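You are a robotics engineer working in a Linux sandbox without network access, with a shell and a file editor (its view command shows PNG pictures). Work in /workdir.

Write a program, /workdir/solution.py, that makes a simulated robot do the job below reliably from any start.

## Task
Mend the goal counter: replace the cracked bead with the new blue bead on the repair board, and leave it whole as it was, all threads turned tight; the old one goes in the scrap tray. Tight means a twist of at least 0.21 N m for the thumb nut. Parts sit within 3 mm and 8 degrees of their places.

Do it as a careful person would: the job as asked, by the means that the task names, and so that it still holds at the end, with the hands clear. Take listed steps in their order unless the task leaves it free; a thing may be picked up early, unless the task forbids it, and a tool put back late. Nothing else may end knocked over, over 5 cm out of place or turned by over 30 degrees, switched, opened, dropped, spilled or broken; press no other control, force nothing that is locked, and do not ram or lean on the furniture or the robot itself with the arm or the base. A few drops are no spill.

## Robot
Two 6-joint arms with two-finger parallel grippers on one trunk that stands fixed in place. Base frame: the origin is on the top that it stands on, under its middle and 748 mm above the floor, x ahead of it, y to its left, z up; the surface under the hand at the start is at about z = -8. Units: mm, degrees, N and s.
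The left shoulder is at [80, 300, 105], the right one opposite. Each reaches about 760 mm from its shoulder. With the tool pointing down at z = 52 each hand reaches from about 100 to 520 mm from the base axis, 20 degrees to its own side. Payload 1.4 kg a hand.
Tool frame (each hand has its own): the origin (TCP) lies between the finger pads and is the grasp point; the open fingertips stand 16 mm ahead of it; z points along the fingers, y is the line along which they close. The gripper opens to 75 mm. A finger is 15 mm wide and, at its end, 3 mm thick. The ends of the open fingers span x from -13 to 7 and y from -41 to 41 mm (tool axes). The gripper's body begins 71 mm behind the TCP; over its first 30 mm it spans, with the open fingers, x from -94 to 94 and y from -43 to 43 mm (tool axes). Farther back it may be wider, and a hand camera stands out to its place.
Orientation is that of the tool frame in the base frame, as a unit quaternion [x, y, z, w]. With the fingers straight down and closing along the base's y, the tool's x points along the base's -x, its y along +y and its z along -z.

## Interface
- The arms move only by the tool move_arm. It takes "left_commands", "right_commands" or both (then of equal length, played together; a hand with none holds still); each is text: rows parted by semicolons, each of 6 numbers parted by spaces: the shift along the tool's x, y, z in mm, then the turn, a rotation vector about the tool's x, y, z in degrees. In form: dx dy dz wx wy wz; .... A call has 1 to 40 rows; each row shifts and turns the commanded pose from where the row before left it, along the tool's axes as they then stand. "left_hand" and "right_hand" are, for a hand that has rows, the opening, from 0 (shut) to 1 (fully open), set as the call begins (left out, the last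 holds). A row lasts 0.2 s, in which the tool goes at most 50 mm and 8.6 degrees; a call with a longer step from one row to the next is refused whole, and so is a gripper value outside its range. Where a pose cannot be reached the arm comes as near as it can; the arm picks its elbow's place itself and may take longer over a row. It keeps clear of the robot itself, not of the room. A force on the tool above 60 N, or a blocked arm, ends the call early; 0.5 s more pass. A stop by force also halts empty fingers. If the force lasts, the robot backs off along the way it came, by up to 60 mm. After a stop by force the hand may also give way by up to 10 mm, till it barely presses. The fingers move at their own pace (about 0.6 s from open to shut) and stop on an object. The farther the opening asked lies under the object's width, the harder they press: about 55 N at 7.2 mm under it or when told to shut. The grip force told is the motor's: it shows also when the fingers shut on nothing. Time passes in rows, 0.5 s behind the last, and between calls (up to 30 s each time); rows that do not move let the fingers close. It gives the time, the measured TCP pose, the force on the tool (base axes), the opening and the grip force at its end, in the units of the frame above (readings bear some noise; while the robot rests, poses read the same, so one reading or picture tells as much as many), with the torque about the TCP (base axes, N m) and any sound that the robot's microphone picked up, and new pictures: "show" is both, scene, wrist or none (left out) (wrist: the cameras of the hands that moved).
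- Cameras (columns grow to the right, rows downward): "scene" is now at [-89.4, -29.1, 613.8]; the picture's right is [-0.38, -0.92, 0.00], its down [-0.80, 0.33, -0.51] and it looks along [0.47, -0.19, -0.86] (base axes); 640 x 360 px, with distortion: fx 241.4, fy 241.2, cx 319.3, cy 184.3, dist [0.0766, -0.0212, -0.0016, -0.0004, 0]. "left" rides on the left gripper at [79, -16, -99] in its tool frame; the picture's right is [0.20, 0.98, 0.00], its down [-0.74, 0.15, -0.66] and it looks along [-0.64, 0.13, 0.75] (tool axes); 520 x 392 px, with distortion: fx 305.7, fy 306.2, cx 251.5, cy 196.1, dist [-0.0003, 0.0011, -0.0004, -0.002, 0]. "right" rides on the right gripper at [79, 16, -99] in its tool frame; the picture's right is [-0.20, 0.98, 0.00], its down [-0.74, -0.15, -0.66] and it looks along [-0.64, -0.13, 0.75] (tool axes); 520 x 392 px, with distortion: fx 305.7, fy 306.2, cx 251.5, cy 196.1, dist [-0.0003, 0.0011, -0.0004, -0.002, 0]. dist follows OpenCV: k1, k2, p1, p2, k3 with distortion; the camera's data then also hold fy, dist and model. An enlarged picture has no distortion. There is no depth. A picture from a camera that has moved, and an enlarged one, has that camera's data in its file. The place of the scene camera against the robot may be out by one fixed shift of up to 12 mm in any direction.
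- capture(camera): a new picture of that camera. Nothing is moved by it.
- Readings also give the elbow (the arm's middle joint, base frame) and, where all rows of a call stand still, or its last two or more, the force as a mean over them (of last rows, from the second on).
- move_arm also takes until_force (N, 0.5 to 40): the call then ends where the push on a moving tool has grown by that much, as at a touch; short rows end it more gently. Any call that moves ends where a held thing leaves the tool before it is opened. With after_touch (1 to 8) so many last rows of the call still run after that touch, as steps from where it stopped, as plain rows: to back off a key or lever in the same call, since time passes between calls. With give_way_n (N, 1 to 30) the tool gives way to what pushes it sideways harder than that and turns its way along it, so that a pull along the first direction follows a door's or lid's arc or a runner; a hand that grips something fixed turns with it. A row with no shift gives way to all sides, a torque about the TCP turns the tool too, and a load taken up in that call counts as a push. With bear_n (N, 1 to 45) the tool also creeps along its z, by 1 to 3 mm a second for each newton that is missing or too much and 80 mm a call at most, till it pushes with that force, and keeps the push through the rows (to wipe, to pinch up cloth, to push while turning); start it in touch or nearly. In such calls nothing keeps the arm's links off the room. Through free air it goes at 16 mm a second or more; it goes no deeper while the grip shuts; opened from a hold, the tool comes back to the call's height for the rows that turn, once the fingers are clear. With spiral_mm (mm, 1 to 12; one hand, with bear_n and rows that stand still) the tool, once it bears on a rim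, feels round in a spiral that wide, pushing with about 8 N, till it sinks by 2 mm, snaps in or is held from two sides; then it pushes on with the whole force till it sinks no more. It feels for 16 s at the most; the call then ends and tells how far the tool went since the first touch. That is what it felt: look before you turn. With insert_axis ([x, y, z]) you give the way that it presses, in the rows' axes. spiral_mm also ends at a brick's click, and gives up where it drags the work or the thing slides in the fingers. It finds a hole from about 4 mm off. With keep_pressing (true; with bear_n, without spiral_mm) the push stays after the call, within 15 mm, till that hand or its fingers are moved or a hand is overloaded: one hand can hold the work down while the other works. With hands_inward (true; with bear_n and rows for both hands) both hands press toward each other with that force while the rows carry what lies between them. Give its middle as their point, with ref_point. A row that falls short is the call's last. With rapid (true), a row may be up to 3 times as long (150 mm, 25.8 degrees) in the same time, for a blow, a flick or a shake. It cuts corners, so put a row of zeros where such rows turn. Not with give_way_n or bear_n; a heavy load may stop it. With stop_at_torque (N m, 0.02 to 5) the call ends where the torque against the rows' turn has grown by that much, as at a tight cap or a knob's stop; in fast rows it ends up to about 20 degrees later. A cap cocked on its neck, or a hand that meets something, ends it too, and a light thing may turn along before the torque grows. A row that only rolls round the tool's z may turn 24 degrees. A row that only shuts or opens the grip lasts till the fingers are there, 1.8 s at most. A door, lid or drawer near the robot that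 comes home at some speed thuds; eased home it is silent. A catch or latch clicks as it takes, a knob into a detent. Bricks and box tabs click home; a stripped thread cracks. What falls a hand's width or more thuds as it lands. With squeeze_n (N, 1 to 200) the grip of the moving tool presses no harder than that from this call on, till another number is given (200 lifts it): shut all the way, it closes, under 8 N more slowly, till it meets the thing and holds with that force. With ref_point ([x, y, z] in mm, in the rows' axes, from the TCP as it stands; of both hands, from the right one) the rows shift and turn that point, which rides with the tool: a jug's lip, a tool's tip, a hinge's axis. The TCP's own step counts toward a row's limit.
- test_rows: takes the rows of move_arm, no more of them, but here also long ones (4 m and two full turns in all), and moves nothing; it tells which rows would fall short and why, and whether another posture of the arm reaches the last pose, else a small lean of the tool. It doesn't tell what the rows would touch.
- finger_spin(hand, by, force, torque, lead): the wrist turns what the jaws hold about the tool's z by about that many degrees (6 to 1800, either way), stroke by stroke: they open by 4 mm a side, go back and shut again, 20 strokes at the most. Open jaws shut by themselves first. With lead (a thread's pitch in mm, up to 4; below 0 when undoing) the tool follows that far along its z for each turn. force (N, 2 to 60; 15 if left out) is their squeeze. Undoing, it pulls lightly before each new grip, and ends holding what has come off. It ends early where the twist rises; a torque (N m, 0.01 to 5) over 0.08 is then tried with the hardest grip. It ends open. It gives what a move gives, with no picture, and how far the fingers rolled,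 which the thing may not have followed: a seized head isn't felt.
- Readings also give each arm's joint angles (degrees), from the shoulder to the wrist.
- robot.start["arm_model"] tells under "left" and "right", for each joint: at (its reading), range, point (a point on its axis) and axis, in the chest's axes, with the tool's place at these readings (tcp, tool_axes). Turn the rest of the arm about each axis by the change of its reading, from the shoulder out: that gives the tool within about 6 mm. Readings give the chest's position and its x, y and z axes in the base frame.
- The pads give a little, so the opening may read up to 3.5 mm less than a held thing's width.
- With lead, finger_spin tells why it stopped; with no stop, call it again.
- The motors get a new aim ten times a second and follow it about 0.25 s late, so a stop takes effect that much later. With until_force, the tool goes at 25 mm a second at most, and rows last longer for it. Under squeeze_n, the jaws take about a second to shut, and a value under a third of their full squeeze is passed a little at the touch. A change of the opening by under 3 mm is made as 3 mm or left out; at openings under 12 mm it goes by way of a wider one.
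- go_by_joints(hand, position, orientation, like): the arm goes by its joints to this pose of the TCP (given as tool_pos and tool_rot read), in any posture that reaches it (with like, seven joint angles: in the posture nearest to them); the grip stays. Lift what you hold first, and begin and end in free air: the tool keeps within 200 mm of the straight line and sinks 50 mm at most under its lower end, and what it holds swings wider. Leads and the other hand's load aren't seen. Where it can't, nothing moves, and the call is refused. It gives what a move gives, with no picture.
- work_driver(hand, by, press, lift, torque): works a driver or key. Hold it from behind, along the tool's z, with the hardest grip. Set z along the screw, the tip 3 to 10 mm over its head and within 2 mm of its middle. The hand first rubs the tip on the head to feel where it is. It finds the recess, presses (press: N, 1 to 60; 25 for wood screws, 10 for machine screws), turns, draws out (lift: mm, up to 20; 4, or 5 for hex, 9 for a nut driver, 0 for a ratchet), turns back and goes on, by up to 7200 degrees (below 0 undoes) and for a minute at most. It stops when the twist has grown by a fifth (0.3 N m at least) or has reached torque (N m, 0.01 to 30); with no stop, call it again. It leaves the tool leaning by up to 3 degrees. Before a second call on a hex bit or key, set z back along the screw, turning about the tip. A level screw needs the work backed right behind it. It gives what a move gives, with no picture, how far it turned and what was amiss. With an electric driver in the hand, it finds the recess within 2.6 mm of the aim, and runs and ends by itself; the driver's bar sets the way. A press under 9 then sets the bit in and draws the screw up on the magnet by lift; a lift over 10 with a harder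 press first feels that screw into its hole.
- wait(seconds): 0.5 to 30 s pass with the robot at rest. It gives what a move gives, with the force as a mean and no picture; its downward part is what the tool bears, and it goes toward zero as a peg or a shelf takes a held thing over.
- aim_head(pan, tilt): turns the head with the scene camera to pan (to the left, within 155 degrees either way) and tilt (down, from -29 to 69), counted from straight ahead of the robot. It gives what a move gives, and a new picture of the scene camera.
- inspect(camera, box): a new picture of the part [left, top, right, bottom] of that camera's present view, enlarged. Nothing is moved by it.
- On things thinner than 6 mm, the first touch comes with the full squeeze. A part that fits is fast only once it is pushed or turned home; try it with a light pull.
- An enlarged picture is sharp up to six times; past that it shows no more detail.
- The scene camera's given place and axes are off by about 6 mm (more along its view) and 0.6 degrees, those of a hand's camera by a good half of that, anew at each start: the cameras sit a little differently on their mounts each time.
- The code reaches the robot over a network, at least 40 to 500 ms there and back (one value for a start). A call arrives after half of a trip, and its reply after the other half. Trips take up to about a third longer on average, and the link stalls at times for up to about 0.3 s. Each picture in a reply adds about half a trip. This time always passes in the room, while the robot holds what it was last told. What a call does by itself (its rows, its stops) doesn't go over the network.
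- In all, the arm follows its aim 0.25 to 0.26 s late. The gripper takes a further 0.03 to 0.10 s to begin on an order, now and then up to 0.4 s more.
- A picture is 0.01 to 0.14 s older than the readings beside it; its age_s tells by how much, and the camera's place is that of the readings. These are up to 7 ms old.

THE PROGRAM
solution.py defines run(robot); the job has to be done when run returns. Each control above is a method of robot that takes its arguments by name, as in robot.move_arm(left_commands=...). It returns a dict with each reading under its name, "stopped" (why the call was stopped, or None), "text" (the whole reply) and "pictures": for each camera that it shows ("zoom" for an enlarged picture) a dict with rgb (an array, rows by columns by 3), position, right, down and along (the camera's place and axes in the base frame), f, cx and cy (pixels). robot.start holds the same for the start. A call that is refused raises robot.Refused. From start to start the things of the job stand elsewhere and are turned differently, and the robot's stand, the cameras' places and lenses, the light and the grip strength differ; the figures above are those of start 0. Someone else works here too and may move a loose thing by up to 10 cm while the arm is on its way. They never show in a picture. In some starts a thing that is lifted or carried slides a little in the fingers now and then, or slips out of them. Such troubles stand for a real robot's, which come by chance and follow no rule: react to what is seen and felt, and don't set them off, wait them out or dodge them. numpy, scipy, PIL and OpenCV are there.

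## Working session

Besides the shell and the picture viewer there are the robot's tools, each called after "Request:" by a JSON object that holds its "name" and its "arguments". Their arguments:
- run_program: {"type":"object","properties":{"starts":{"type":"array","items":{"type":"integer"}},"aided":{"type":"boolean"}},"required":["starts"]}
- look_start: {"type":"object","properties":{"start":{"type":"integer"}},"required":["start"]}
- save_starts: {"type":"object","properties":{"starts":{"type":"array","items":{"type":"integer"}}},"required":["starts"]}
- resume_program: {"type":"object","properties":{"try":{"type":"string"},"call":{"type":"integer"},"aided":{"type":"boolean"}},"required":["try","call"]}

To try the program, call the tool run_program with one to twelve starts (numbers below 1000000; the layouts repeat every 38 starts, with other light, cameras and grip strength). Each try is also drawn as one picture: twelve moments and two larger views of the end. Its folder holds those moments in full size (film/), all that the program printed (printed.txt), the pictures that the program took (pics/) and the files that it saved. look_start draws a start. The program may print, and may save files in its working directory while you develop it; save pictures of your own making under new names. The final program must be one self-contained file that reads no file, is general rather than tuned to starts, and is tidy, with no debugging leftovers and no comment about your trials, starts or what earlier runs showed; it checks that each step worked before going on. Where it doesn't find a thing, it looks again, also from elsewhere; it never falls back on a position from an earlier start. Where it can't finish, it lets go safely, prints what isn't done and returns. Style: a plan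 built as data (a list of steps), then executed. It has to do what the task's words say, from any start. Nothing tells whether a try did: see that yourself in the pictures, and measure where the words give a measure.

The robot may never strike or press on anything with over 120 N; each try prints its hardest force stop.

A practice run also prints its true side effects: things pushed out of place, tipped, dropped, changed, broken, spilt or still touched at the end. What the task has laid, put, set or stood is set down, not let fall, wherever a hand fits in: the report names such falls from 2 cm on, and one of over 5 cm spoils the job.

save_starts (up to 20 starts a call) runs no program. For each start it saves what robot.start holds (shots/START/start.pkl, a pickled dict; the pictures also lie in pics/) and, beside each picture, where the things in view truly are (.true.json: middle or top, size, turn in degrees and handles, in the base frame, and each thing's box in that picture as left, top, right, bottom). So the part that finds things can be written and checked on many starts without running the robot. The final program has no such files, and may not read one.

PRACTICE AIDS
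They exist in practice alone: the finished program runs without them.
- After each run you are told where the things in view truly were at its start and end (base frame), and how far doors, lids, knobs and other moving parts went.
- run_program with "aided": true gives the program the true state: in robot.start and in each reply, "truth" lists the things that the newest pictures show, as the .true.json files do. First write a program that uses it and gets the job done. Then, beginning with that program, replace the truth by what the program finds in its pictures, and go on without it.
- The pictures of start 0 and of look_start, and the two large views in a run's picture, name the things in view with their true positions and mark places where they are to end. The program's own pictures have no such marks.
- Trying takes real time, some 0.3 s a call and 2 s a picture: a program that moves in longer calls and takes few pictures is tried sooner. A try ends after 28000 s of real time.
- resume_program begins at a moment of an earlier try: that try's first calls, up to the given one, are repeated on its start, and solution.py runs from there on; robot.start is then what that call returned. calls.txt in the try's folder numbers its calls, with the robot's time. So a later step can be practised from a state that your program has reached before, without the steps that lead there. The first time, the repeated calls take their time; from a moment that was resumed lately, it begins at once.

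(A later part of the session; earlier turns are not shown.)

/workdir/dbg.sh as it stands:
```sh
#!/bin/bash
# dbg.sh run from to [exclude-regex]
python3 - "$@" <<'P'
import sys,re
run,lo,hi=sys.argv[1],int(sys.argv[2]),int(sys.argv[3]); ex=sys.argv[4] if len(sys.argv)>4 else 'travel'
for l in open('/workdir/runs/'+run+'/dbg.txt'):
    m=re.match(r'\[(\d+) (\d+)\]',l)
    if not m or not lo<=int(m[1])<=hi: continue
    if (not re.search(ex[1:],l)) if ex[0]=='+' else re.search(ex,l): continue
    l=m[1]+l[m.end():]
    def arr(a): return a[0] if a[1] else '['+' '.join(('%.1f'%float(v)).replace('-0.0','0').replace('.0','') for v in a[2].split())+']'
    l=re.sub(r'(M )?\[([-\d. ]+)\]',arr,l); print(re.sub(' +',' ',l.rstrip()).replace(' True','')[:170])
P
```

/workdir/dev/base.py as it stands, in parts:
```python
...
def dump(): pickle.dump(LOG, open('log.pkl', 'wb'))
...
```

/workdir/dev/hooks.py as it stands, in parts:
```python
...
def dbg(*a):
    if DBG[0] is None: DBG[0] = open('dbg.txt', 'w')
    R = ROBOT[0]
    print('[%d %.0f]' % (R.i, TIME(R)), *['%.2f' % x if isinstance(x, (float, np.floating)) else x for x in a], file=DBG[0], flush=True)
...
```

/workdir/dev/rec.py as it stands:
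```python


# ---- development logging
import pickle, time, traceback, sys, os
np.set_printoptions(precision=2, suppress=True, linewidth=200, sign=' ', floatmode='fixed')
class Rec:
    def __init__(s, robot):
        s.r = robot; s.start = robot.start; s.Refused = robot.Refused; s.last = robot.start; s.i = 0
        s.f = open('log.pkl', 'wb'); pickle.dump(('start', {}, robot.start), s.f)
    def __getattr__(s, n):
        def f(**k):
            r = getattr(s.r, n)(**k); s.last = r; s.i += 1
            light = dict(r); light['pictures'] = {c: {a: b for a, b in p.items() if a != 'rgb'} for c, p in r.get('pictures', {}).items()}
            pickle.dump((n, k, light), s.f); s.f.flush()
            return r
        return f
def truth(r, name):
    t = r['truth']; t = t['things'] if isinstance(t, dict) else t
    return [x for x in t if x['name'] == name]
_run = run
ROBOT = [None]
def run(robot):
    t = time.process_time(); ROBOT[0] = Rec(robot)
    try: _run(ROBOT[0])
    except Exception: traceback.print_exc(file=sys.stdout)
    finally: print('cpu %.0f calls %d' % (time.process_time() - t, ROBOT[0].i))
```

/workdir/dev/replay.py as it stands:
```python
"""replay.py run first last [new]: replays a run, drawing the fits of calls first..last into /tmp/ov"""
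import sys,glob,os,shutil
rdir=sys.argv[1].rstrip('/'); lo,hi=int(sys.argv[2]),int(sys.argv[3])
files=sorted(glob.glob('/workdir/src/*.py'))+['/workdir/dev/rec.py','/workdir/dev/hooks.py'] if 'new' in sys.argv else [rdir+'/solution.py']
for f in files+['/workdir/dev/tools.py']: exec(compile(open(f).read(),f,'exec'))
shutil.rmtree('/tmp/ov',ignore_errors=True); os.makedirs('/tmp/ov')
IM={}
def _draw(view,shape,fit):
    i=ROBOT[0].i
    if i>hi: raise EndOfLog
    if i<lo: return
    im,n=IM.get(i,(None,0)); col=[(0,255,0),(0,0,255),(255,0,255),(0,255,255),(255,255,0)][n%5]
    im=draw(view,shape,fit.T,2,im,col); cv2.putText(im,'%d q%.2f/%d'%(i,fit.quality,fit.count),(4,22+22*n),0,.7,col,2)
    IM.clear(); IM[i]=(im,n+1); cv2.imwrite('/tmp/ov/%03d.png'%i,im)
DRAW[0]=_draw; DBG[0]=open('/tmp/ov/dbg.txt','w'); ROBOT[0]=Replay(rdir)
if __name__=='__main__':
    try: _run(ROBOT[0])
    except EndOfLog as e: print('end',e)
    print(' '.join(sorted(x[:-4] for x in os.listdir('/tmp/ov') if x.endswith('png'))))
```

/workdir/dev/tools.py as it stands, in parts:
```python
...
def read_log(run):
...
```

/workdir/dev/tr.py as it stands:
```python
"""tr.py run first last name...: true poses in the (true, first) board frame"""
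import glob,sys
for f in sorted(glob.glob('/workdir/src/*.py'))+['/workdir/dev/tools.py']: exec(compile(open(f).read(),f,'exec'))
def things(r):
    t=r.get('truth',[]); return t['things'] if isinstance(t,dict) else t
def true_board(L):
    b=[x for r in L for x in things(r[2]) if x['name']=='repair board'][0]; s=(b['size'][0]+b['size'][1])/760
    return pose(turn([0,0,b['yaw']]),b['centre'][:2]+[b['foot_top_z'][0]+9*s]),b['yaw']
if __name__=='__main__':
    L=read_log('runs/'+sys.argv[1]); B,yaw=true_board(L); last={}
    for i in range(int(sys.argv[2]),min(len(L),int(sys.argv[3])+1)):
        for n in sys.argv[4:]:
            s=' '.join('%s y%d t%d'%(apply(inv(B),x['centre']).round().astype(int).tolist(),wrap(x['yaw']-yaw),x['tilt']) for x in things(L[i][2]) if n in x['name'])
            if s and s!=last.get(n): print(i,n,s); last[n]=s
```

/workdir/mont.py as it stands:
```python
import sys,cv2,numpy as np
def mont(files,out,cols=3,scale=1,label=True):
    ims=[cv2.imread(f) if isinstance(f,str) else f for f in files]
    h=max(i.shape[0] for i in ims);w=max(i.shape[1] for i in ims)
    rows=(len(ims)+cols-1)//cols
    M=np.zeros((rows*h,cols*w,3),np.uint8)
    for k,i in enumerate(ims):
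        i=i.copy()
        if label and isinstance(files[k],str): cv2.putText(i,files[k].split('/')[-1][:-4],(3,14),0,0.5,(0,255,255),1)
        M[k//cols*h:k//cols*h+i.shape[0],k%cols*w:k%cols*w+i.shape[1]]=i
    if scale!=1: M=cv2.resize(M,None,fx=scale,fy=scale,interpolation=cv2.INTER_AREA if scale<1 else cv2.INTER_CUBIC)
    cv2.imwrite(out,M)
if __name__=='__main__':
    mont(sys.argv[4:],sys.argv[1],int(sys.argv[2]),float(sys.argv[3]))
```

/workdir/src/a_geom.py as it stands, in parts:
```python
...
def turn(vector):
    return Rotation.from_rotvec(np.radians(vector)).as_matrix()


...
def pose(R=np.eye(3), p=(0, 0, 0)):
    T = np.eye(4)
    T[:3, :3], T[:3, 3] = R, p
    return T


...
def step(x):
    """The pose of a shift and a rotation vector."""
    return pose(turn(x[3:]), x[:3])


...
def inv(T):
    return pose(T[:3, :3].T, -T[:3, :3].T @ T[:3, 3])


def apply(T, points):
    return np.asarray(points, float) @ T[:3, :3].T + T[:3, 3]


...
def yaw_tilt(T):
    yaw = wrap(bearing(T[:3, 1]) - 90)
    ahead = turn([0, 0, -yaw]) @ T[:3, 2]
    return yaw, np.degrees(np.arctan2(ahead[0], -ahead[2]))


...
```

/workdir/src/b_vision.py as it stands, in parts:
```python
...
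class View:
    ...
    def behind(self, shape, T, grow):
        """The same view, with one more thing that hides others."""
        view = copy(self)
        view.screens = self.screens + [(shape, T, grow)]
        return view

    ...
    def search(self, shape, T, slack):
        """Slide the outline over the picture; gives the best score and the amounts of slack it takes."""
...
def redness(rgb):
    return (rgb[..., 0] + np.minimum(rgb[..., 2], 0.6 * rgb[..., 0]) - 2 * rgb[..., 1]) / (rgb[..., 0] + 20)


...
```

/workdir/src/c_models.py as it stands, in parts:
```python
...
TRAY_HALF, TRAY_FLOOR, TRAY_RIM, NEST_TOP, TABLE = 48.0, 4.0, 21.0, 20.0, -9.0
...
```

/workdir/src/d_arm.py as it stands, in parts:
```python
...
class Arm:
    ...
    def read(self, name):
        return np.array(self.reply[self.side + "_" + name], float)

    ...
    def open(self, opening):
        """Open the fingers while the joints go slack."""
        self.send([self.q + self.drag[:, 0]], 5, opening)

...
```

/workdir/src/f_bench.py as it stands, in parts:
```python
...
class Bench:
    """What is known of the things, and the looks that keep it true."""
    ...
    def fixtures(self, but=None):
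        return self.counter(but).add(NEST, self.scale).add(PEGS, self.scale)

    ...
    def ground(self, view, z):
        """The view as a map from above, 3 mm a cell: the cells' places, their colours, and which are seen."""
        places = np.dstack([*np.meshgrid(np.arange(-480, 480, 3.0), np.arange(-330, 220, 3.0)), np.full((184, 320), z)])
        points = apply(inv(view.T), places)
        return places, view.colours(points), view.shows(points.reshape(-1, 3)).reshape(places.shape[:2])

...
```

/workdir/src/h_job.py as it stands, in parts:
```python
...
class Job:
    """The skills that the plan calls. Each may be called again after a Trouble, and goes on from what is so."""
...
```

```bash
cd /workdir && cat > /tmp/s3.py <<'E'
import glob,sys,re
for f in sorted(glob.glob('/workdir/src/*.py'))+['/workdir/dev/tools.py']: exec(compile(open(f).read(),f,'exec'))
np.set_printoptions(precision=0,suppress=True,linewidth=200)
from scipy.optimize import least_squares
S=pickle.load(open('/tmp/self.pkl','rb'))
T=np.array([s[1] for s in S]); P=np.array([s[3] for s in S]); sg=np.array([s[5] for s in S])
def sg_(p,a,b):
    t=(((p-a)*(b-a)).sum(-1)/((b-a)**2).sum(-1)).clip(0,1); return np.linalg.norm(a+t[:,None]*(b-a)-p,axis=1)
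def pt(v): 
    v=np.c_[[v[0]]*len(sg),-sg*v[1],[v[2]]*len(sg)]
    return np.einsum('nij,nj->ni',T[:,:3,:3],v)+T[:,:3,3]
def gaps(x):
    lens=pt(x[0:3]); fin=pt([x[3],0,x[4]]); foot=P[:,0]*[1,1,0]; sh,el=P[:,1],P[:,2]
    pole=np.array([[x[12],0,0]]),np.array([[x[12],0,500.]])
    return np.c_[sg_(lens,foot,sh)-x[5],sg_(lens,sh,el)-x[6],sg_(lens,foot+[0,x[7],x[8]],foot+[0,-x[7],x[8]])-x[9],sg_(fin,foot,sh)-x[10],sg_(fin,*pole)-x[11],sg_(lens,*pole)-x[13],sg_(fin,foot+[0,x[7],x[8]],foot+[0,-x[7],x[8]])-x[14]]
x0=np.array([87,17,-108,0,-40,80,60,80,0,80,115,150,-60,80,100.])
def res(x):
    g=gaps(x).min(1); return np.r_[np.where(g>0,2*g,g),0.05*(x-x0)]
r=least_squares(res,x0,loss='soft_l1',f_scale=5); x=r.x; print(x)
g=gaps(x); print(np.percentile(g.min(1),[0,5,25,50,75,95,100]),np.bincount(g.argmin(1)))
for i in np.argsort(-abs(g.min(1)))[:22]: print(g[i],'cam',(S[i][4]-P[i,0]*[1,1,0])*[1,sg[i],1],'tcp',(T[i,:3,3]-P[i,0]*[1,1,0])*[1,sg[i],1],np.array(yaw_tilt(T[i]))*[sg[i],1])
E
python3 /tmp/s3.py
```

```text
[  85.   17. -110.  -50.  -59.   65.   64.   76.   25.   64.  127.   59.   49.   32.  128.]
[-45. -25.  -8.  -1.   1.   5.  20.] [ 58   6  30  88  36   7  11]
[116. 112. 137. 197. -45.  93. 197.] cam [  -9. -186.  195.] tcp [ -19. -311.  170.] [-102.   40.]
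[194. 189. 185. 171. -43.  97. 150.] cam [-116. -245.  157.] tcp [ -15. -298.  100.] [-36.  25.]
[120.  94. 158. 173. -39. 123. 176.] cam [  26. -160.  224.] tcp [ -14. -268.  170.] [-119.   26.]
[108.  84. 131. 159. -37. 105. 137.] cam [ -27. -171.  186.] tcp [   4. -260.  100.] [-81.   8.]
[102.  91. 139. 175. -36. 124. 179.] cam [ -25. -155.  209.] tcp [ -27. -277.  170.] [-98.  34.]
[ 98.  99.  89. 172. -34.  92. 152.] cam [ -27. -189.  130.] tcp [  11. -307.  100.] [-80.  38.]
[120. 117. 149. 165. -31. 135. 172.] cam [ -83. -162.  199.] tcp [ -25. -272.  170.] [-70.  38.]
[126.  99. 146. 156. -28.  98. 134.] cam [ -47. -182.  191.] tcp [   2. -256.  100.] [-66.   5.]
[191. 180. 205. 158. -26. 124. 165.] cam [-127. -213.  209.] tcp [ -16. -262.  170.] [-31.  33.]
[ 64.  65.  55. 132. -25. 133. 118.] cam [  36. -154.  112.] tcp [  -1. -276.  100.] [-114.   46.]
[ 23.   1.  63. -25. 310. 203.  38.] cam [  4. -55. 146.] tcp [  62.   49.  100.] [ 53.  30.]
[ 37. -10.  90. -25. 293. 214.  45.] cam [-16. -48. 169.] tcp [  67.   22.  100.] [ 32.  19.]
[138. 139. 132. 153. -25.  95. 136.] cam [ -80. -205.  145.] tcp [  13. -281.  100.] [-47.  31.]
[ 17.   7.  65. -25. 241. 227.  48.] cam [-39. -42. 138.] tcp [ 80. -18. 100.] [  4.  34.]
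[ 87.  89.  45. 121. -24. 134.  75.] cam [  59. -161.   60.] tcp [ -11. -257.   15.] [-134.   31.]
[ 31.   5.  76. -24. 285. 206.  47.] cam [-14. -56. 156.] tcp [  74.   18.  100.] [ 32.  25.]
[ 25.  13.  66. -24. 290. 198.  46.] cam [ -4. -63. 148.] tcp [  76.   25.  100.] [ 40.  29.]
[105. 104. 118. 133. -23. 127. 118.] cam [ -74. -165.  159.] tcp [  -1. -252.  100.] [-58.  24.]
[ 39. -10.  95. -22. 328. 215.  31.] cam [ 13. -46. 174.] tcp [  49.   52.  100.] [ 61.  15.]
[ 77.  77.  78. 141. -20. 136. 103.] cam [  58. -155.  122.] tcp [  38. -255.   45.] [-111.   14.]
[ 38.  -8.  97. -20. 278. 221.  51.] cam [-17. -44. 175.] tcp [  74.    6.  100.] [ 20.  15.]
[ 109.  110.   85.  130.   20.   90.   82.] cam [ -46. -189.  103.] tcp [  31. -240.   15.] [-44.   7.]
```

```bash
cd /workdir && python3 - <<'E'
import pickle,re,collections
n=0;C=collections.Counter()
for r in ('022_start0','022_start6'):
    for side,poses,text in pickle.load(open('runs/%s/self.pkl'%r,'rb')):
        C[re.sub(r'[-\d.]+(, )?','',text).replace('left','').replace('right','')]+=1
        m=re.search(r'short: row ([\d, ]+) \(',text)
        if m:
            rows=[int(x) for x in m[1].split(',')]
            if rows!=list(range(rows[0],41)) and n<12: n+=1; print(rows[:4],len(rows),rows[-2:],text[m.end():][:150])
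for k,v in C.most_common(8): print(v,k)
E
./dbg.sh 020_start16 130 260 | grep -v locate | head -70
```

```text
[1, 2, 3, 4] 26 [39, 40] row 1: the arm would meet the robot's body; short by 40.0 mm and 4.0 degrees; no clear posture reaches the last pose from here)
[1, 36, 37, 38] 6 [39, 40] row 1: joint 4 at its end (1 is at the shoulder); short by 70.0 mm and 33.0 degrees; no clear posture reaches the last pose from here; it does with th
[1, 2, 3, 4] 29 [39, 40] row 1: joint 4 at its end (1 is at the shoulder); short by 114.0 mm and 15.0 degrees; no clear posture reaches the last pose from here)
[1, 2, 19, 20] 24 [39, 40] row 1: the arm would meet the robot's body; short by 6.0 mm and 2.0 degrees; no clear posture reaches the last pose from here)
[1, 29, 30, 31] 13 [39, 40] row 1: joint 4 at its end (1 is at the shoulder); short by 93.0 mm and 28.0 degrees; no clear posture reaches the last pose from here)
[1, 2, 3, 4] 22 [39, 40] row 1: joint 4 at its end (1 is at the shoulder); short by 114.0 mm and 14.0 degrees; no clear posture reaches the last pose from here; it does with t
[1, 2, 3, 4] 27 [39, 40] row 1: the arm can't take that pose from this posture; short by 100.0 mm and 18.0 degrees; no clear posture reaches the last pose from here)
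256  hand would fall short: row  (row : the arm would meet the robot's body; short by  mm and  degrees; no clear posture reaches the last pose from here)
27  hand would fall short: row  (row : joint  at its end ( is at the shoulder); short by  mm and  degrees; no clear posture reaches the last pose from here; it does with the tool turned by [] degrees about the base axes)
26  hand would fall short: row  (row : joint  at its end ( is at the shoulder); short by  mm and  degrees; no clear posture reaches the last pose from here)
9  hand would fall short: row  (row : the arm would meet the robot's body; short by  mm and  degrees; no clear posture reaches the last pose from here; it does with the tool turned by [] degrees about the base axes)
1 every row is in reach
1  hand would fall short: row  (row : the arm can't take that pose from this posture; short by  mm and  degrees; no clear posture reaches the last pose from here)
```

```bash
cd /workdir && grep -n '==' runs/020_start16/dbg.txt | head -20; ./dbg.sh 020_start16 100 128 | cut -c1-160 | head -60
```

```text
1:[0 0] == raise_arms
5:[6 13] == learn_hand
17:[17 37] == read_beads
21:[19 41] == find_tray
25:[22 41] == unscrew thumb nut
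64:[76 300] == park thumb nut
68:[78 303] == regroup
69:[79 305] == pick_up thumb nut
79:[87 319] == park thumb nut
87:[93 329] == draw_off end bracket
101:[105 351] == park end bracket
109:[111 362] == draw_off bumper
123:[122 386] == park bumper
129:[125 394] == regroup
131:[126 397] == park bumper
133:[126 397] == regroup
134:[126 397] == park bumper
136:[126 397] == regroup
137:[126 397] == park bumper
139:[126 397] == regroup
101 trim n3 [0.1 -0.4 -0.7]
102 grip 30 w 40.70 f 30.30
103 glide [0.8 5.9 163.3] y90 t28 miss [-0.1 0 -0.5] F [-1 0.8 -1.8] w 40.70
104 held end bracket q0.59/86 d [0.8 0.1 -0.3 0.1 0 -0.1] at [0.7 0 144.5 0.2 0 -0.1]
104 frame lift -0.33 of 9.51 q0.37/233
105 glide [0.8 5.9 205] y90 t28 miss [-0.7 -0.8 -0.3] F [-1.5 0.3 -2.6] w 40.70
105 == park end bracket
107 held end bracket q0.65/92 d [0.1 -0.3 0.2 -0.5 0 -0.1] at [148.9 77.6 29.4 -0.4 0.6 -38.7]
107 locate False q0.51/18 d [0.1 0.3 0.2] s1.044 [152.9 82.7 47.7] y51 t28
108 glide [154.1 80.5 15.1] y51 t28 miss [1.2 0.4 4] F [-0.2 -0.2 1] w 40.70
110 glide [155.3 81.3 50] y51 t29 miss [-0.4 -0.3 -3.6] F [-0.5 0.2 -1.3] w 53.90
111 locate False q0.59/25 d [0 0 0] s1.044 [154.9 80.9 46.4] y51 t29
111 lying end bracket q0.60/112 [151.8 76.9 1.7 0.2 -0.1 -39] d [0 0.5 0.9]
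111 == draw_off bumper
113 trim n1 [0.2 -1 0.8]
114 locate q0.38/221 d [0.5 0.3 -0.1] s1.044 [0.7 -4.4 199.2] y90 t28
114 on rod bumper q0.08/81 rise 0.00 -> 0.75 [-4 -1.8 3.5 -2.4]
115 glide [0 -3.7 123.8] y90 t28 miss [1.1 -0.5 -0.5] F [1.7 0.3 1.3] w 35.00
116 locate q0.43/528 d [-0.3 -0.4 0] s1.045 [0.9 -4.5 123.2] y90 t28
116 on rod bumper q0.31/74 rise 0.75 -> -0.04 [0 0 0 0]
118 trim n2 [0.8 -0.3 0.4]
119 grip 8 w 22.00 f 10.20
120 glide [1.7 -4.4 133.6] y90 t28 miss [-0.3 0.1 -1.3] F [-0.5 1.4 -2.2] w 22.00
121 held bumper q0.24/60 d [0 0 0 0 0 0] at [-0.4 0.1 114.2 0.1 0.2 0.2]
121 frame lift -0.47 of 8.72 q0.48/414
122 glide [1.7 -4.4 205.1] y90 t28 miss [-0.6 -0.9 0.1] F [-2 0.7 -1.6] w 22.00
122 == park bumper
124 held bumper q0.44/57 d [0 -0.4 10 -22.8 -0.1 0] at [-82.6 31.2 41 -22.5 0.7 -4.9]
124 locate q0.36/541 d [-0.6 -0.5 0.1] s1.044 [-81.9 26.7 49.2] y85 t29
125 glide [-82.5 24.4 3] y85 t51 miss [0.2 5.8 10.6] F [-3.6 -5 23.2] w 21.80
125 !! park something is in the way of the bumper
125 == regroup
126 glide [-82.3 30.2 45] y85 t52 miss [-0.8 1.8 1.5] F [-0.8 0.9 -1.6] w 21.80
126 == park bumper
126 !! park there is no place to set the bumper down
126 == regroup
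126 == park bumper
126 !! park there is no place to set the bumper down
126 == regroup
126 == park bumper
126 !! park there is no place to set the bumper down
126 == regroup
126 == park bumper
126 !! park there is no place to set the bumper down
126 == regroup
126 == park bumper
126 !! park there is no place to set the bumper down
126 == regroup
126 == park bumper
126 !! park there is no place to set the bumper down
126 == regroup
126 == park bumper
126 !! park there is no place to set the bumper down
126 == give_up
126 == regroup
126 == park bumper
126 !! park there is no place to set the bumper down
126 == regroup
```

```bash
cd /workdir && python3 dev/tr.py 020_start16 118 127 bumper; python3 dev/replay.py runs/020_start16 121 124 | tail -3; ls /tmp/ov | tail -5; python3 mont.py /tmp/m.png 2 0.6 /tmp/ov/121.png /tmp/ov/124.png
```

```text
118 bumper [1, -1, 28] y3 t0 [1, -1, 109] y6 t0
119 bumper [1, -1, 28] y3 t0 [1, 0, 110] y7 t0
120 bumper [1, -1, 28] y3 t0 [1, 0, 119] y7 t0
122 bumper [1, -1, 28] y3 t0 [1, -1, 192] y10 t1
123 bumper [1, -1, 28] y3 t0 [-80, 31, 35] y5 t1
125 bumper [1, 0, 28] y3 t0 [-81, 40, 5] y9 t1
126 bumper [1, 0, 28] y3 t0 [-81, 41, 36] y9 t0
127 bumper [1, 0, 28] y3 t0 [73, -54, 270] y-30 t12
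While letting go: there is no place to set the bumper down
Not done: take off the bumper; take off the white bead; take off the blue bead; put the cracked bead in the scrap tray; put on the new bead; put on the blue bead; put on the white bead; put on the bumper; put on the end bracket; run the thumb nut down; tighten the thumb nut; look the counter over; take the hand away.
121 124
121.png
124.png
dbg.txt
```

View /tmp/m.png

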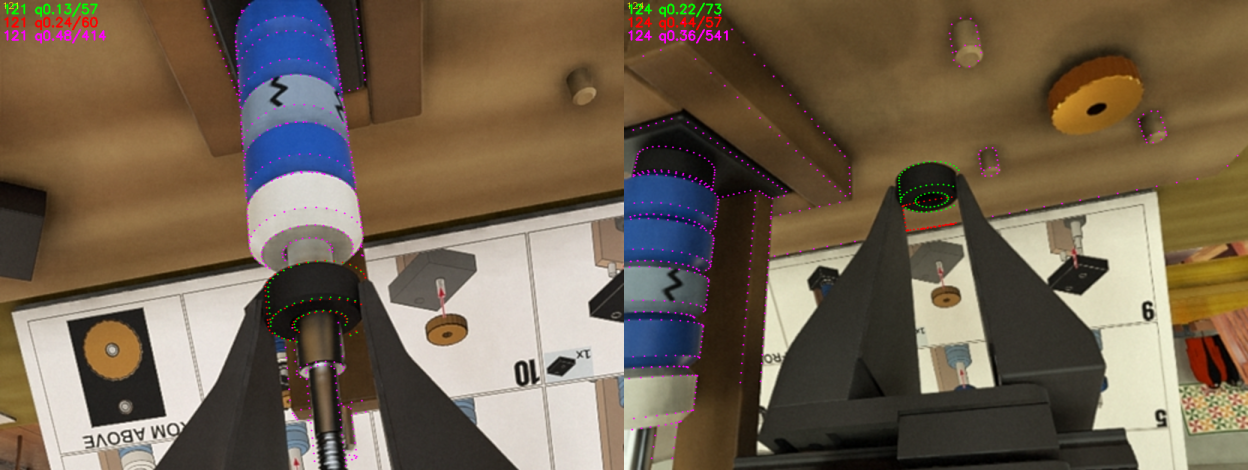

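```bash
cd /workdir && cat > dev/held.py <<'E'
"""held.py prefix...: held-pose estimates against the truth"""
import glob,sys,re
sys.path.insert(0,'/workdir/dev')
from tr import *
H={'thumb nut':13,'end bracket':14,'bumper':9}
allv={}
for r in sorted(x for p in sys.argv[1:] for x in glob.glob('runs/%s*'%p)):
    L=read_log(r); B,yaw=true_board(L)
    for l in open(r+'/dbg.txt'):
        m=re.match(r'\[(\d+) \d+\]   held (.*?) q([\d.]+)/(\d+) d \[(.*?)\] at \[(.*?)\]',l)
        if not m: continue
        i=int(m[1]); d=np.array(m[5].split(),float); at=np.array(m[6].split(),float); T=step(at); name=m[2]
        c=apply(T,(0,9.5*(name=='end bracket'),H.get(name,14)/2)); tilt=np.degrees(np.arccos(T[2,2]))
        key=name.replace('new','blue'); ts=[]
        for j in (i,i-1): ts=ts or [x for x in things(L[j][2]) if key in x['name']]
        if not ts: continue
        t=min(ts,key=lambda x:np.linalg.norm(apply(inv(B),x['centre'])-c)); e=c-apply(inv(B),t['centre'])
        allv.setdefault(name,[]).append((*e,tilt-t['tilt'],float(m[3])))
        if abs(d[:3]).max()>2.2 or abs(d[3:]).max()>4 or t['tilt']>5 or abs(e[2])>2.5:
            print(r[5:],i,name,'q'+m[3],'d',d[:4].round(1).tolist(),'err',e.round(1).tolist(),'tilt %.0f true %.0f'%(tilt,t['tilt']))
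for n,v in allv.items(): print(n,len(v),np.median(v,0),np.std(v,0))
E
python3 dev/held.py 019 020 021
```

```text
019_start12 165 cracked bead q0.42 d [0.2, -0.4, -0.2, -1.0] err [1.6, -2.3, 1.5] tilt 7 true 7
019_start8 177 cracked bead q0.36 d [-0.0, -0.2, -0.3, -1.2] err [-0.4, -4.1, 0.3] tilt 8 true 7
019_start9 263 cracked bead q0.53 d [-0.1, -0.3, 0.0, -0.4] err [0.1, 0.0, 0.3] tilt 7 true 6
020_start0 163 cracked bead q0.50 d [0.1, -0.6, -0.0, -0.0] err [0.1, -2.4, 1.7] tilt 14 true 14
020_start15 172 cracked bead q0.48 d [0.3, 0.4, -0.0, 0.2] err [-1.3, -0.8, 0.1] tilt 8 true 7
020_start16 124 bumper q0.44 d [0.0, -0.4, 10.0, -22.8] err [-2.8, 1.8, 10.5] tilt 22 true 1
020_start19 111 bumper q0.47 d [-0.1, -0.1, -0.2, -1.6] err [-2.3, -5.2, 3.0] tilt 1 true 1
020_start19 264 end bracket q0.56 d [-2.3, -1.6, 1.0, 0.1] err [1.7, -0.4, 1.5] tilt 0 true 0
020_start20 193 cracked bead q0.38 d [0.3, 0.1, -0.2, 1.3] err [0.7, -1.5, 0.6] tilt 6 true 6
020_start31 109 bumper q0.32 d [0.5, 3.4, -1.4, -1.4] err [-0.3, 3.8, -0.9] tilt 1 true 0
020_start6 76 thumb nut q0.48 d [0.2, -0.6, -3.2, -1.0] err [2.1, -2.0, -0.4] tilt 1 true 1
020_start6 142 blue bead q0.50 d [-0.0, 0.3, -0.4, -0.8] err [0.0, -1.4, 2.7] tilt 1 true 1
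020_start7 165 cracked bead q0.43 d [-0.0, 0.2, -0.0, 0.4] err [-1.3, -0.7, 0.2] tilt 7 true 6
021_start0 172 cracked bead q0.52 d [-0.0, -0.5, -0.0, -0.2] err [0.2, -2.0, 1.1] tilt 14 true 14
021_start6 168 cracked bead q0.48 d [0.0, -0.2, -2.6, -2.0] err [0.1, -1.7, 0.9] tilt 1 true 1
thumb nut 78 [-0.11  0.40  0.21  0.33  0.52] [ 1.35  1.27  0.76  0.58  0.07]
end bracket 72 [ 0.29  0.59  0.44  0.15  0.60] [ 0.91  0.91  0.77  0.47  0.07]
bumper 94 [-0.12  1.25 -0.20 -0.06  0.31] [ 1.01  1.76  1.38  2.69  0.07]
white bead 68 [ 0.10 -0.34  0.98  0.20  0.47] [ 0.72  0.79  0.55  0.36  0.06]
blue bead 68 [-0.05  0.43  0.41  0.20  0.47] [ 0.74  0.98  0.61  0.36  0.06]
cracked bead 131 [ 0.27 -0.90  0.88  0.04  0.47] [ 1.09  0.77  0.52  0.59  0.05]
new bead 32 [ 0.09  0.92  0.06  0.15  0.49] [ 1.32  1.09  0.53  0.42  0.09]
```

```bash
cd /workdir && grep -n '== scrap' runs/020_start18/dbg.txt | head -3; n=$(grep -m1 '== scrap' runs/020_start18/dbg.txt | sed 's/\[\([0-9]*\).*/\1/'); ./dbg.sh 020_start18 $((n+10)) $((n+24)) xxx | cut -c1-160 | head -30; grep -m2 ' tray' runs/020_start18/dbg.txt; python3 dev/tr.py 020_start18 0 300 'scrap tray'
```

```text
166:[158 465] == scrap cracked bead
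224:[198 537] == scrap cracked bead
267:[226 585] == scrap cracked bead
168 glide [0.4 -7.5 195.7] y90 t40 miss [-2.7 -0.7 -2.6] F [-0.4 1.6 -2.8] w 24.60
170 trim n1 [-1.2 0.9 2.2]
170 travel [-18.3 -132.3 50.9] y27 t40 miss [-1.3 0.8 2.2] w 24.60
171 held cracked bead q0.52/102 d [0 -0.3 -0.1 -0.4 0.1 0] at [-13.5 -128.2 36.1 0.2 0.2 -62.3]
171 locate q0.42/575 d [-0.9 0.6 -0.4] s0.990 [-20.5 -130.9 52.7] y28 t40
171 tray False
172 glide [-20.5 -130.9 112.7] y28 t40 miss [-0.3 -0.5 1.3] F [-0.8 -0.6 -1.5] w 24.60
172 == find_tray
173 tray False
174 tray False
175 travel [-146.7 -30.3 292.3] y63 t40 miss [-0.7 1.1 0.8] w 24.60
176 tray [-15 -129 0 0 0 65]
177 travel [-21.2 -132.3 51] y27 t40 miss [-1.5 0.5 -1.8] w 24.60
178 held cracked bead q0.49/102 d [0 -0.3 0 -0.3 0 0] at [-16.8 -128.7 32.2 -0.6 0.3 -62.5]
178 locate q0.43/567 d [0 -0.4 -0.1] s0.990 [-22.6 -132.1 49.1] y27 t40
178 tray False
179 glide [-22.6 -132.1 109.1] y27 t40 miss [-0.3 -1 -0.7] F [0.2 0.3 -0.9] w 24.60
179 == find_tray
180 tray False
181 tray False
182 travel [-146.6 -30.3 292.3] y63 t40 miss [1.4 -0.7 0.2] w 24.60
[23 48]   tray True [ -12.00 -129.00    0.00    0.00    0.00   65.00]
[171 492]   tray False 
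9 scrap tray [-11, -128, 11] y155 t0
56 scrap tray [-11, -128, 11] y156 t0
```

```bash
cd /workdir && python3 dev/replay.py runs/020_start18 171 171 >/dev/null; cat dev/t_tray.py; python3 dev/t_tray.py runs/020_* | cut -c1-200; python3 mont.py /tmp/m.png 1 0.7 /tmp/ov/171.png
```

```text
# replays runs with their own program and tries the present tray finder on every view that was searched
import sys,glob,os
d=sys.argv[1]; NEW={}
for f in sorted(glob.glob('/workdir/src/*.py')): exec(compile(open(f).read().replace('return score > least','return score'),f,'exec'),NEW)
sys.argv=['x',d,'900','900']; __name__='x'; exec(open('/workdir/dev/replay.py').read())
L=ROBOT[0].L; things=lambda r:(lambda t:t['things'] if isinstance(t,dict) else t)(r.get('truth',[]))
b=[x for r in L for x in things(r[2]) if x['name']=='repair board'][0]; B=pose(turn([0,0,b['yaw']]),b['centre'])
t=[x for r in L for x in things(r[2]) if x['name']=='scrap tray'][0]; P=apply(inv(B),t['centre'])[:2]; out=[]
_st=Bench.spot_tray
def st(s,view):
    c=copy(s); sc=NEW['Bench'].spot_tray(c,view); out.append('%s%.2f'%('h' if view.T[2,3]>400 else 'w',sc)+('(%.0f,%.0f)'%tuple(c.tray[:2,3]-P) if sc>.5 else ''))
    if len(out)>7: raise EndOfLog
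    return _st(s,view)
Bench.spot_tray=st
def stop(*a): raise EndOfLog
Job.thread_on=stop; _print=print; print=lambda *a,**k:0
try: _run(ROBOT[0])
except EndOfLog: pass
_print(d[5:],' '.join(out))Traceback (most recent call last):
  File "/workdir/dev/t_tray.py", line 17, in <module>
    try: _run(ROBOT[0])
         ~~~~^^^^^^^^^^
  File "runs/020_start0/solution.py", line 1562, in run
    elif execute(job, repair_plan(job.bench)):
         ~~~~~~~^^^^^^^^^^^^^^^^^^^^^^^^^^^^^
  File "runs/020_start0/solution.py", line 1547, in execute
    todo.skill(job, *todo.parts)
    ~~~~~~~~~~^^^^^^^^^^^^^^^^^^
  File "runs/020_start0/solution.py", line 1602, in f
    try: r = orig(s, *a, **k)
             ~~~~^^^^^^^^^^^^
  File "runs/020_start0/solution.py", line 1262, in scrap
    if not bench.spot_tray(view, 0.35):
           ~~~~~~~~~~~~~~~^^^^^^^^^^^^
TypeError: st() takes 2 positional arguments but 3 were given
[ WARN:0@0.007] global loadsave.cpp:275 findDecoder imread_('/tmp/ov/171.png'): can't open/read file: check file path/integrity
Traceback (most recent call last):
  File "/workdir/mont.py", line 14, in <module>
    mont(sys.argv[4:],sys.argv[1],int(sys.argv[2]),float(sys.argv[3]))
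    ~~~~^^^^^^^^^^^^^^^^^^^^^^^^^^^^^^^^^^^^^^^^^^^^^^^^^^^^^^^^^^^^^^
  File "/workdir/mont.py", line 4, in mont
    h=max(i.shape[0] for i in ims);w=max(i.shape[1] for i in ims)
  File "/workdir/mont.py", line 4, in <genexpr>
    h=max(i.shape[0] for i in ims);w=max(i.shape[1] for i in ims)
          ^^^^^^^
AttributeError: 'NoneType' object has no attribute 'shape'
```

View /tmp/m.png

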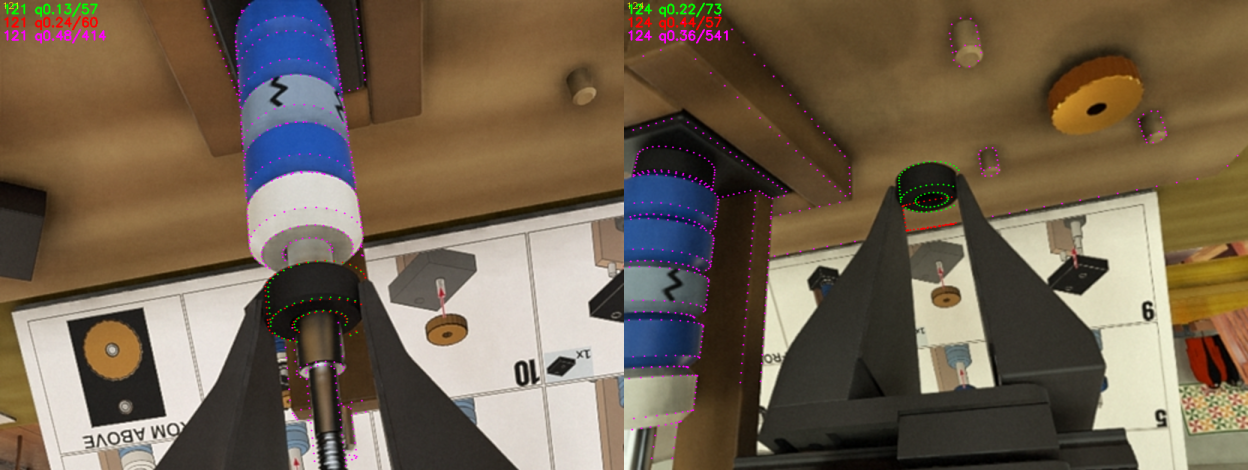

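```bash
cd /workdir && cat > dev/pic.py <<'E'
"""pic.py scale cols run:call ...: montage of raw pictures to /tmp/m.png"""
import sys; sys.path.insert(0,'/workdir/dev')
from tr import *
fs=[]
for a in sys.argv[3:]:
    r,i=a.split(':'); L=read_log('runs/'+r)
    for j in i.split(','): fs+=[p['file'] for p in L[int(j)][2]['pictures'].values()]
mont(fs,'/tmp/m.png',int(sys.argv[2]),float(sys.argv[1]))
E
python3 dev/pic.py 1 2 020_start18:171 020_start7:165
sed -i 's/def st(s,view):/def st(s,view,*a):/; s/return _st(s,view)/return _st(s,view,*a)/; s/spot_tray(c,view)/spot_tray(c,view,0)/; s/if sc>.5/if sc>.2/' dev/t_tray.py; for r in runs/020_* runs/021_*; do python3 dev/t_tray.py $r 2>&1 | tail -1 | cut -c1-200 & done; wait
```

```text
020_start10 h0.27(-2,-1) h0.86(1,2) w0.39(1,-1)
020_start17 h0.53(-1,0) w0.74(-1,0)
021_start6 h0.21(-1,1) h0.59(-1,1) w0.36(2,1)
020_start7 h0.69(1,3) w0.72(4,3)
020_start31 h0.00 h0.82(-2,1) w0.74(4,4)
020_start15 h0.38(-4,4) h0.85(-1,1) w0.76(-1,4)
020_start0 h0.00 h0.83(4,-2) w0.68(4,-2)
020_start6 h0.21(-1,1) h0.61(-1,1) w0.37(-1,-23) w0.34(2,1) h0.01 h0.15 h0.21(-1,1) h0.64(-1,1)
021_start0 h0.00 h0.83(4,-2) w0.68(4,1)
020_start19 h0.27(-5,5) h0.85(-2,-1) w0.27(1,5) h0.02 h0.42(4,5) h0.27(-5,5) h0.86(-2,5) w0.46(1,5)
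020_start20 h0.79(-0,4) w0.66(-3,1)
020_start16 h0.00 h0.86(1,-2)
020_start18 h0.61(-1,-1) w0.23(2,2) h0.30(-4,-1) h0.47(-4,2) h0.62(-4,-1) w0.18 h0.30(-4,-1) h0.47(-4,2)
020_start21 h0.85(-2,-0)
```

View /tmp/m.png

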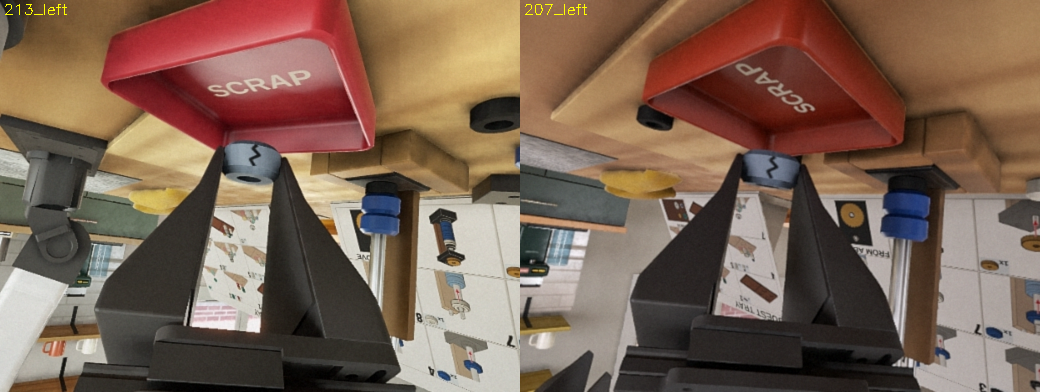

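```bash
cd /workdir && ls runs | sed 's/_.*//' | uniq -c | tr '\n' ' '; cat > dev/d_tray.py <<'E'
import sys,glob,os
d=sys.argv[1]
sys.argv=['x',d,'900','900']; __name__='x'; exec(open('/workdir/dev/replay.py').read())
L=ROBOT[0].L; things=lambda r:(lambda t:t['things'] if isinstance(t,dict) else t)(r.get('truth',[]))
b=[x for r in L for x in things(r[2]) if x['name']=='repair board'][0]; B=pose(turn([0,0,b['yaw']]),b['centre'])
t=[x for r in L for x in things(r[2]) if x['name']=='scrap tray'][0]; P=apply(inv(B),t['centre'])[:2]; out=[]
_st=Bench.spot_tray
def st(s,view,*a):
    v=view.behind(s.fixtures(),inv(view.T),1)
    out.append((d[5:],'h' if view.T[2,3]>400 else 'w',P,[(c.astype(np.uint8),m) for _,c,m in (s.ground(v,z) for z in (1,20))]))
    if len(out)>7: raise EndOfLog
    return _st(s,view,*a)
Bench.spot_tray=st
def stop(*a): raise EndOfLog
Job.thread_on=stop; _print=print; print=lambda *a,**k:0
try: _run(ROBOT[0])
except EndOfLog: pass
pickle.dump(out,open('/tmp/tray/%s.pkl'%d[5:],'wb'))
E
mkdir -p /tmp/tray; nproc; ls -d runs/01[6789]_* runs/02[01]_* | xargs -P 8 -n1 sh -c 'python3 dev/d_tray.py $0 >/dev/null 2>&1'; ls /tmp/tray | wc -l
cat > /tmp/t.py <<'E'
import sys; sys.path.insert(0,'/workdir/dev')
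from tr import *
V=[v for f in sorted(glob.glob('/tmp/tray/*.pkl')) for v in pickle.load(open(f,'rb'))]
X,Y=np.meshgrid(np.arange(-480,480,3.0),np.arange(-330,220,3.0))
cells=3.0*np.dstack(np.meshgrid(*[np.arange(-32,33)]*2))
def score(maps,f):
    red=np.min([seen*f(redness(c.astype(float)),seen) for c,seen in maps],axis=0); best=-9+0*red
    for yaw in range(0,90,10):
        out=abs(cells@turn([0,0,yaw])[:2,:2]).max(2)-TRAY_HALF; sq,bo=out<0,abs(out-12)<6
        best=np.maximum(best,cv2.filter2D(red,-1,sq/sq.sum())-cv2.filter2D(red.clip(0),-1,bo/bo.sum()))
    return best
board=(abs(X)<230)&(abs(Y)<150)
for name,f in {'0.27':lambda r,s:np.sign(r-0.27),'0.2':lambda r,s:np.sign(r-0.2),'0.15':lambda r,s:np.sign(r-0.15),'soft':lambda r,s:((r-0.17)/0.1).clip(-1,1),'rel':lambda r,s:np.sign(r-0.17-np.percentile(r[s&board],25)) if (s&board).any() else 0*r}.items():
    R={'h':[],'w':[]};F={'h':[],'w':[]}; H={}
    for run,k,P,maps in V:
        s=score(maps,f); d=np.hypot(X-P[0],Y-P[1]); R[k].append(s[d<8].max()); F[k].append(s[d>40].max())
        if k=='h': H[run]=max(H.get(run,0),R[k][-1])
    print(name,'head best',np.sort(list(H.values()))[:4],'false',np.sort(F['h'])[-3:],'| hand',np.sort(R['w'])[:6],'false',np.sort(F['w'])[-3:])
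E
python3 /tmp/t.py
```

```text
      1 003       1 004       1 005       1 006       3 008       1 009       3 010       1 011       1 012       1 013       1 014       6 015       4 016       3 017       1 018      10 019      12 020       2 021       2 022 2
30
0.27 head best [ 0.23  0.26  0.26  0.53] false [ 0.17  0.20  0.22] | hand [ 0.16  0.20  0.26  0.34  0.36  0.36] false [ 0.23  0.23  0.25]
0.2 head best [ 0.28  0.29  0.56  0.61] false [ 0.19  0.21  0.21] | hand [ 0.22  0.27  0.50  0.54  0.56  0.57] false [ 0.25  0.26  0.29]
0.15 head best [ 0.29  0.29  0.30  0.57] false [ 0.37  0.39  0.40] | hand [ 0.25  0.33  0.36  0.57  0.60  0.62] false [ 0.31  0.31  0.66]
soft head best [ 0.28  0.28  0.56  0.62] false [ 0.29  0.29  0.33] | hand [ 0.25  0.32  0.55  0.57  0.58  0.59] false [ 0.25  0.30  0.31]
rel head best [ 0.30  0.30  0.62  0.69] false [ 0.23  0.37  0.39] | hand [ 0.41  0.42  0.42  0.44  0.45  0.45] false [ 0.35  0.39  0.52]
```

```bash
cd /workdir && ./dbg.sh 020_start21 0 48 | cut -c1-170 | head -48; python3 dev/tr.py 020_start21 0 60 'counter frame' 'thumb nut' 'repair board' | head -30; python3 dev/pic.py 0.8 3 020_start21:11,13,15
```

```text
0 == raise_arms
2 anchor [-0.1 0.1 0.1 0 0 0]
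4 anchor [-0.2 -0.1 0.1 0 0 0.1]
6 board q0.32/907 left [327.9 293.6 4 -1.2 1.7 -90] 0.96
6 == learn_hand
8 fingers q0.77/152 [-0.4 -1.8 1.4 0 0 0]
9 locate q0.41/805 d [-2.9 -10.7 2.2] s0.947 [-5.4 -95.5 227.6] y90 t28
11 locate q0.42/831 d [-0.1 2 0.7] s0.944 [19 -44.6 203.5] y114 t19
13 locate q0.45/751 d [-1.3 2.4 -3] s0.932 [-23.6 -42 201.5] y63 t20
15 locate q0.43/853 d [0 1.1 -0.1] s0.932 [-31.7 -76.9 110.7] y68 t12
17 locate q0.37/982 d [-0.2 0.2 -0.1] s0.932 [33.3 -78.4 129.3] y114 t12
17 == read_beads
18 locate q0.37/984 d [0 0 -0.3] s0.931 [33.3 -78.4 129] y114 t12
18 beads ['blue bead', 'blue bead', 'cracked bead', 'blue bead', 'white bead']
19 == find_tray
20 tray [24 -93 0 0 0 0]
21 spot new bead [-136.5 -117.5 -0.2 0 0 0]
21 == unscrew thumb nut
23 locate q0.38/258 d [-0.4 -0.3 0.1] s0.932 [-0.9 -4 183.1] y91 t30
23 on rod thumb nut q0.32/98 rise 0.00 -> -0.16 [-0.2 0.1 -0.1 0]
24 glide [0 -4.2 153.1] y90 t30 miss [0 0.3 -0.3] F [1 -0.3 0.9] w 40.00
26 trim n1 [-0.5 1.2 1.5]
27 stroke 28->148 got 148.0 w 26.90 f 52.00 M [ 0.04 -0.04 -0.04] off [0 -1.2 1.2] rise 0.16
29 stroke 28->148 got 147.8 w 26.90 f 52.50 M [-0.07 -0.06 -0.05] off [0.3 0.9 1.9] rise 0.47
31 stroke 28->148 got 148.1 w 26.90 f 52.20 M [-0.02 -0.07 -0.03] off [-0.1 2 1.5] rise 0.78
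33 stroke 28->148 got 148.1 w 26.90 f 51.70 M [-0.01 -0.09 -0.10] off [0.6 1.5 0.5] rise 1.09
34 locate q0.32/493 d [-1.2 -0.8 2] s0.935 [2.9 -1.4 156.9] y148 t30
34 on rod thumb nut q0.23/78 rise 1.09 -> 0.92 [0.1 0 0 0.1]
36 stroke 28->148 got 148.1 w 24.10 f 51.80 M [-0.08 -0.01 -0.06] off [-2.2 -1.8 1] rise 1.23
38 stroke 28->148 got 148.3 w 26.90 f 51.90 M [-0.06 -0.06 -0.10] off [0.3 0.4 1.7] rise 1.55
40 stroke 28->148 got 148.0 w 26.70 f 52.00 M [-0.02 -0.03 -0.03] off [-0.7 1.4 2.2] rise 1.86
42 stroke 28->148 got 148.0 w 26.90 f 51.60 M [-0.03 -0.08 -0.07] off [-0.4 1.9 1.4] rise 2.17
43 locate q0.26/481 d [-0.3 -0.4 0.3] s0.936 [2.9 -0.7 157.6] y148 t30
43 on rod thumb nut q0.17/79 rise 2.17 -> 2.05 [0.1 0.1 0 0]
45 stroke 28->148 got 148.2 w 26.70 f 52.50 M [-0.04 -0.08 -0.05] off [-0.4 1 1.5] rise 2.36
47 stroke 28->148 got 147.9 w 26.20 f 51.90 M [-0.01 -0.02 -0.04] off [-0.8 0.6 2] rise 2.67
0 counter frame [0, 11, 76] y0 t3
0 thumb nut [0, 7, 143] y0 t3
0 repair board [0, 0, 6] y0 t0
27 counter frame [0, 10, 75] y0 t3
27 thumb nut [0, 5, 143] y119 t3
28 counter frame [1, 7, 74] y0 t0
28 thumb nut [0, -1, 141] y119 t0
29 counter frame [2, 10, 76] y0 t3
29 thumb nut [3, 6, 143] y-122 t3
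30 counter frame [0, 7, 74] y0 t0
30 thumb nut [0, -1, 142] y-122 t0
31 counter frame [2, 11, 76] y0 t3
31 thumb nut [3, 7, 144] y-2 t3
32 counter frame [0, 7, 75] y0 t1
32 thumb nut [-1, -1, 142] y-2 t1
33 counter frame [2, 10, 76] y0 t3
33 thumb nut [3, 6, 144] y118 t3
35 counter frame [-2, 7, 75] y0 t2
35 thumb nut [-4, -1, 143] y117 t2
36 counter frame [4, 7, 75] y0 t3
36 thumb nut [7, 0, 143] y-122 t3
37 counter frame [0, 7, 74] y0 t0
37 thumb nut [0, 0, 143] y-122 t0
38 counter frame [2, 11, 76] y0 t3
38 thumb nut [4, 7, 145] y-2 t3
39 counter frame [-1, 7, 75] y0 t1
39 thumb nut [-2, -1, 143] y-2 t1
40 counter frame [3, 10, 76] y0 t4
40 thumb nut [6, 6, 145] y117 t4
41 counter frame [-1, 7, 75] y0 t1
```

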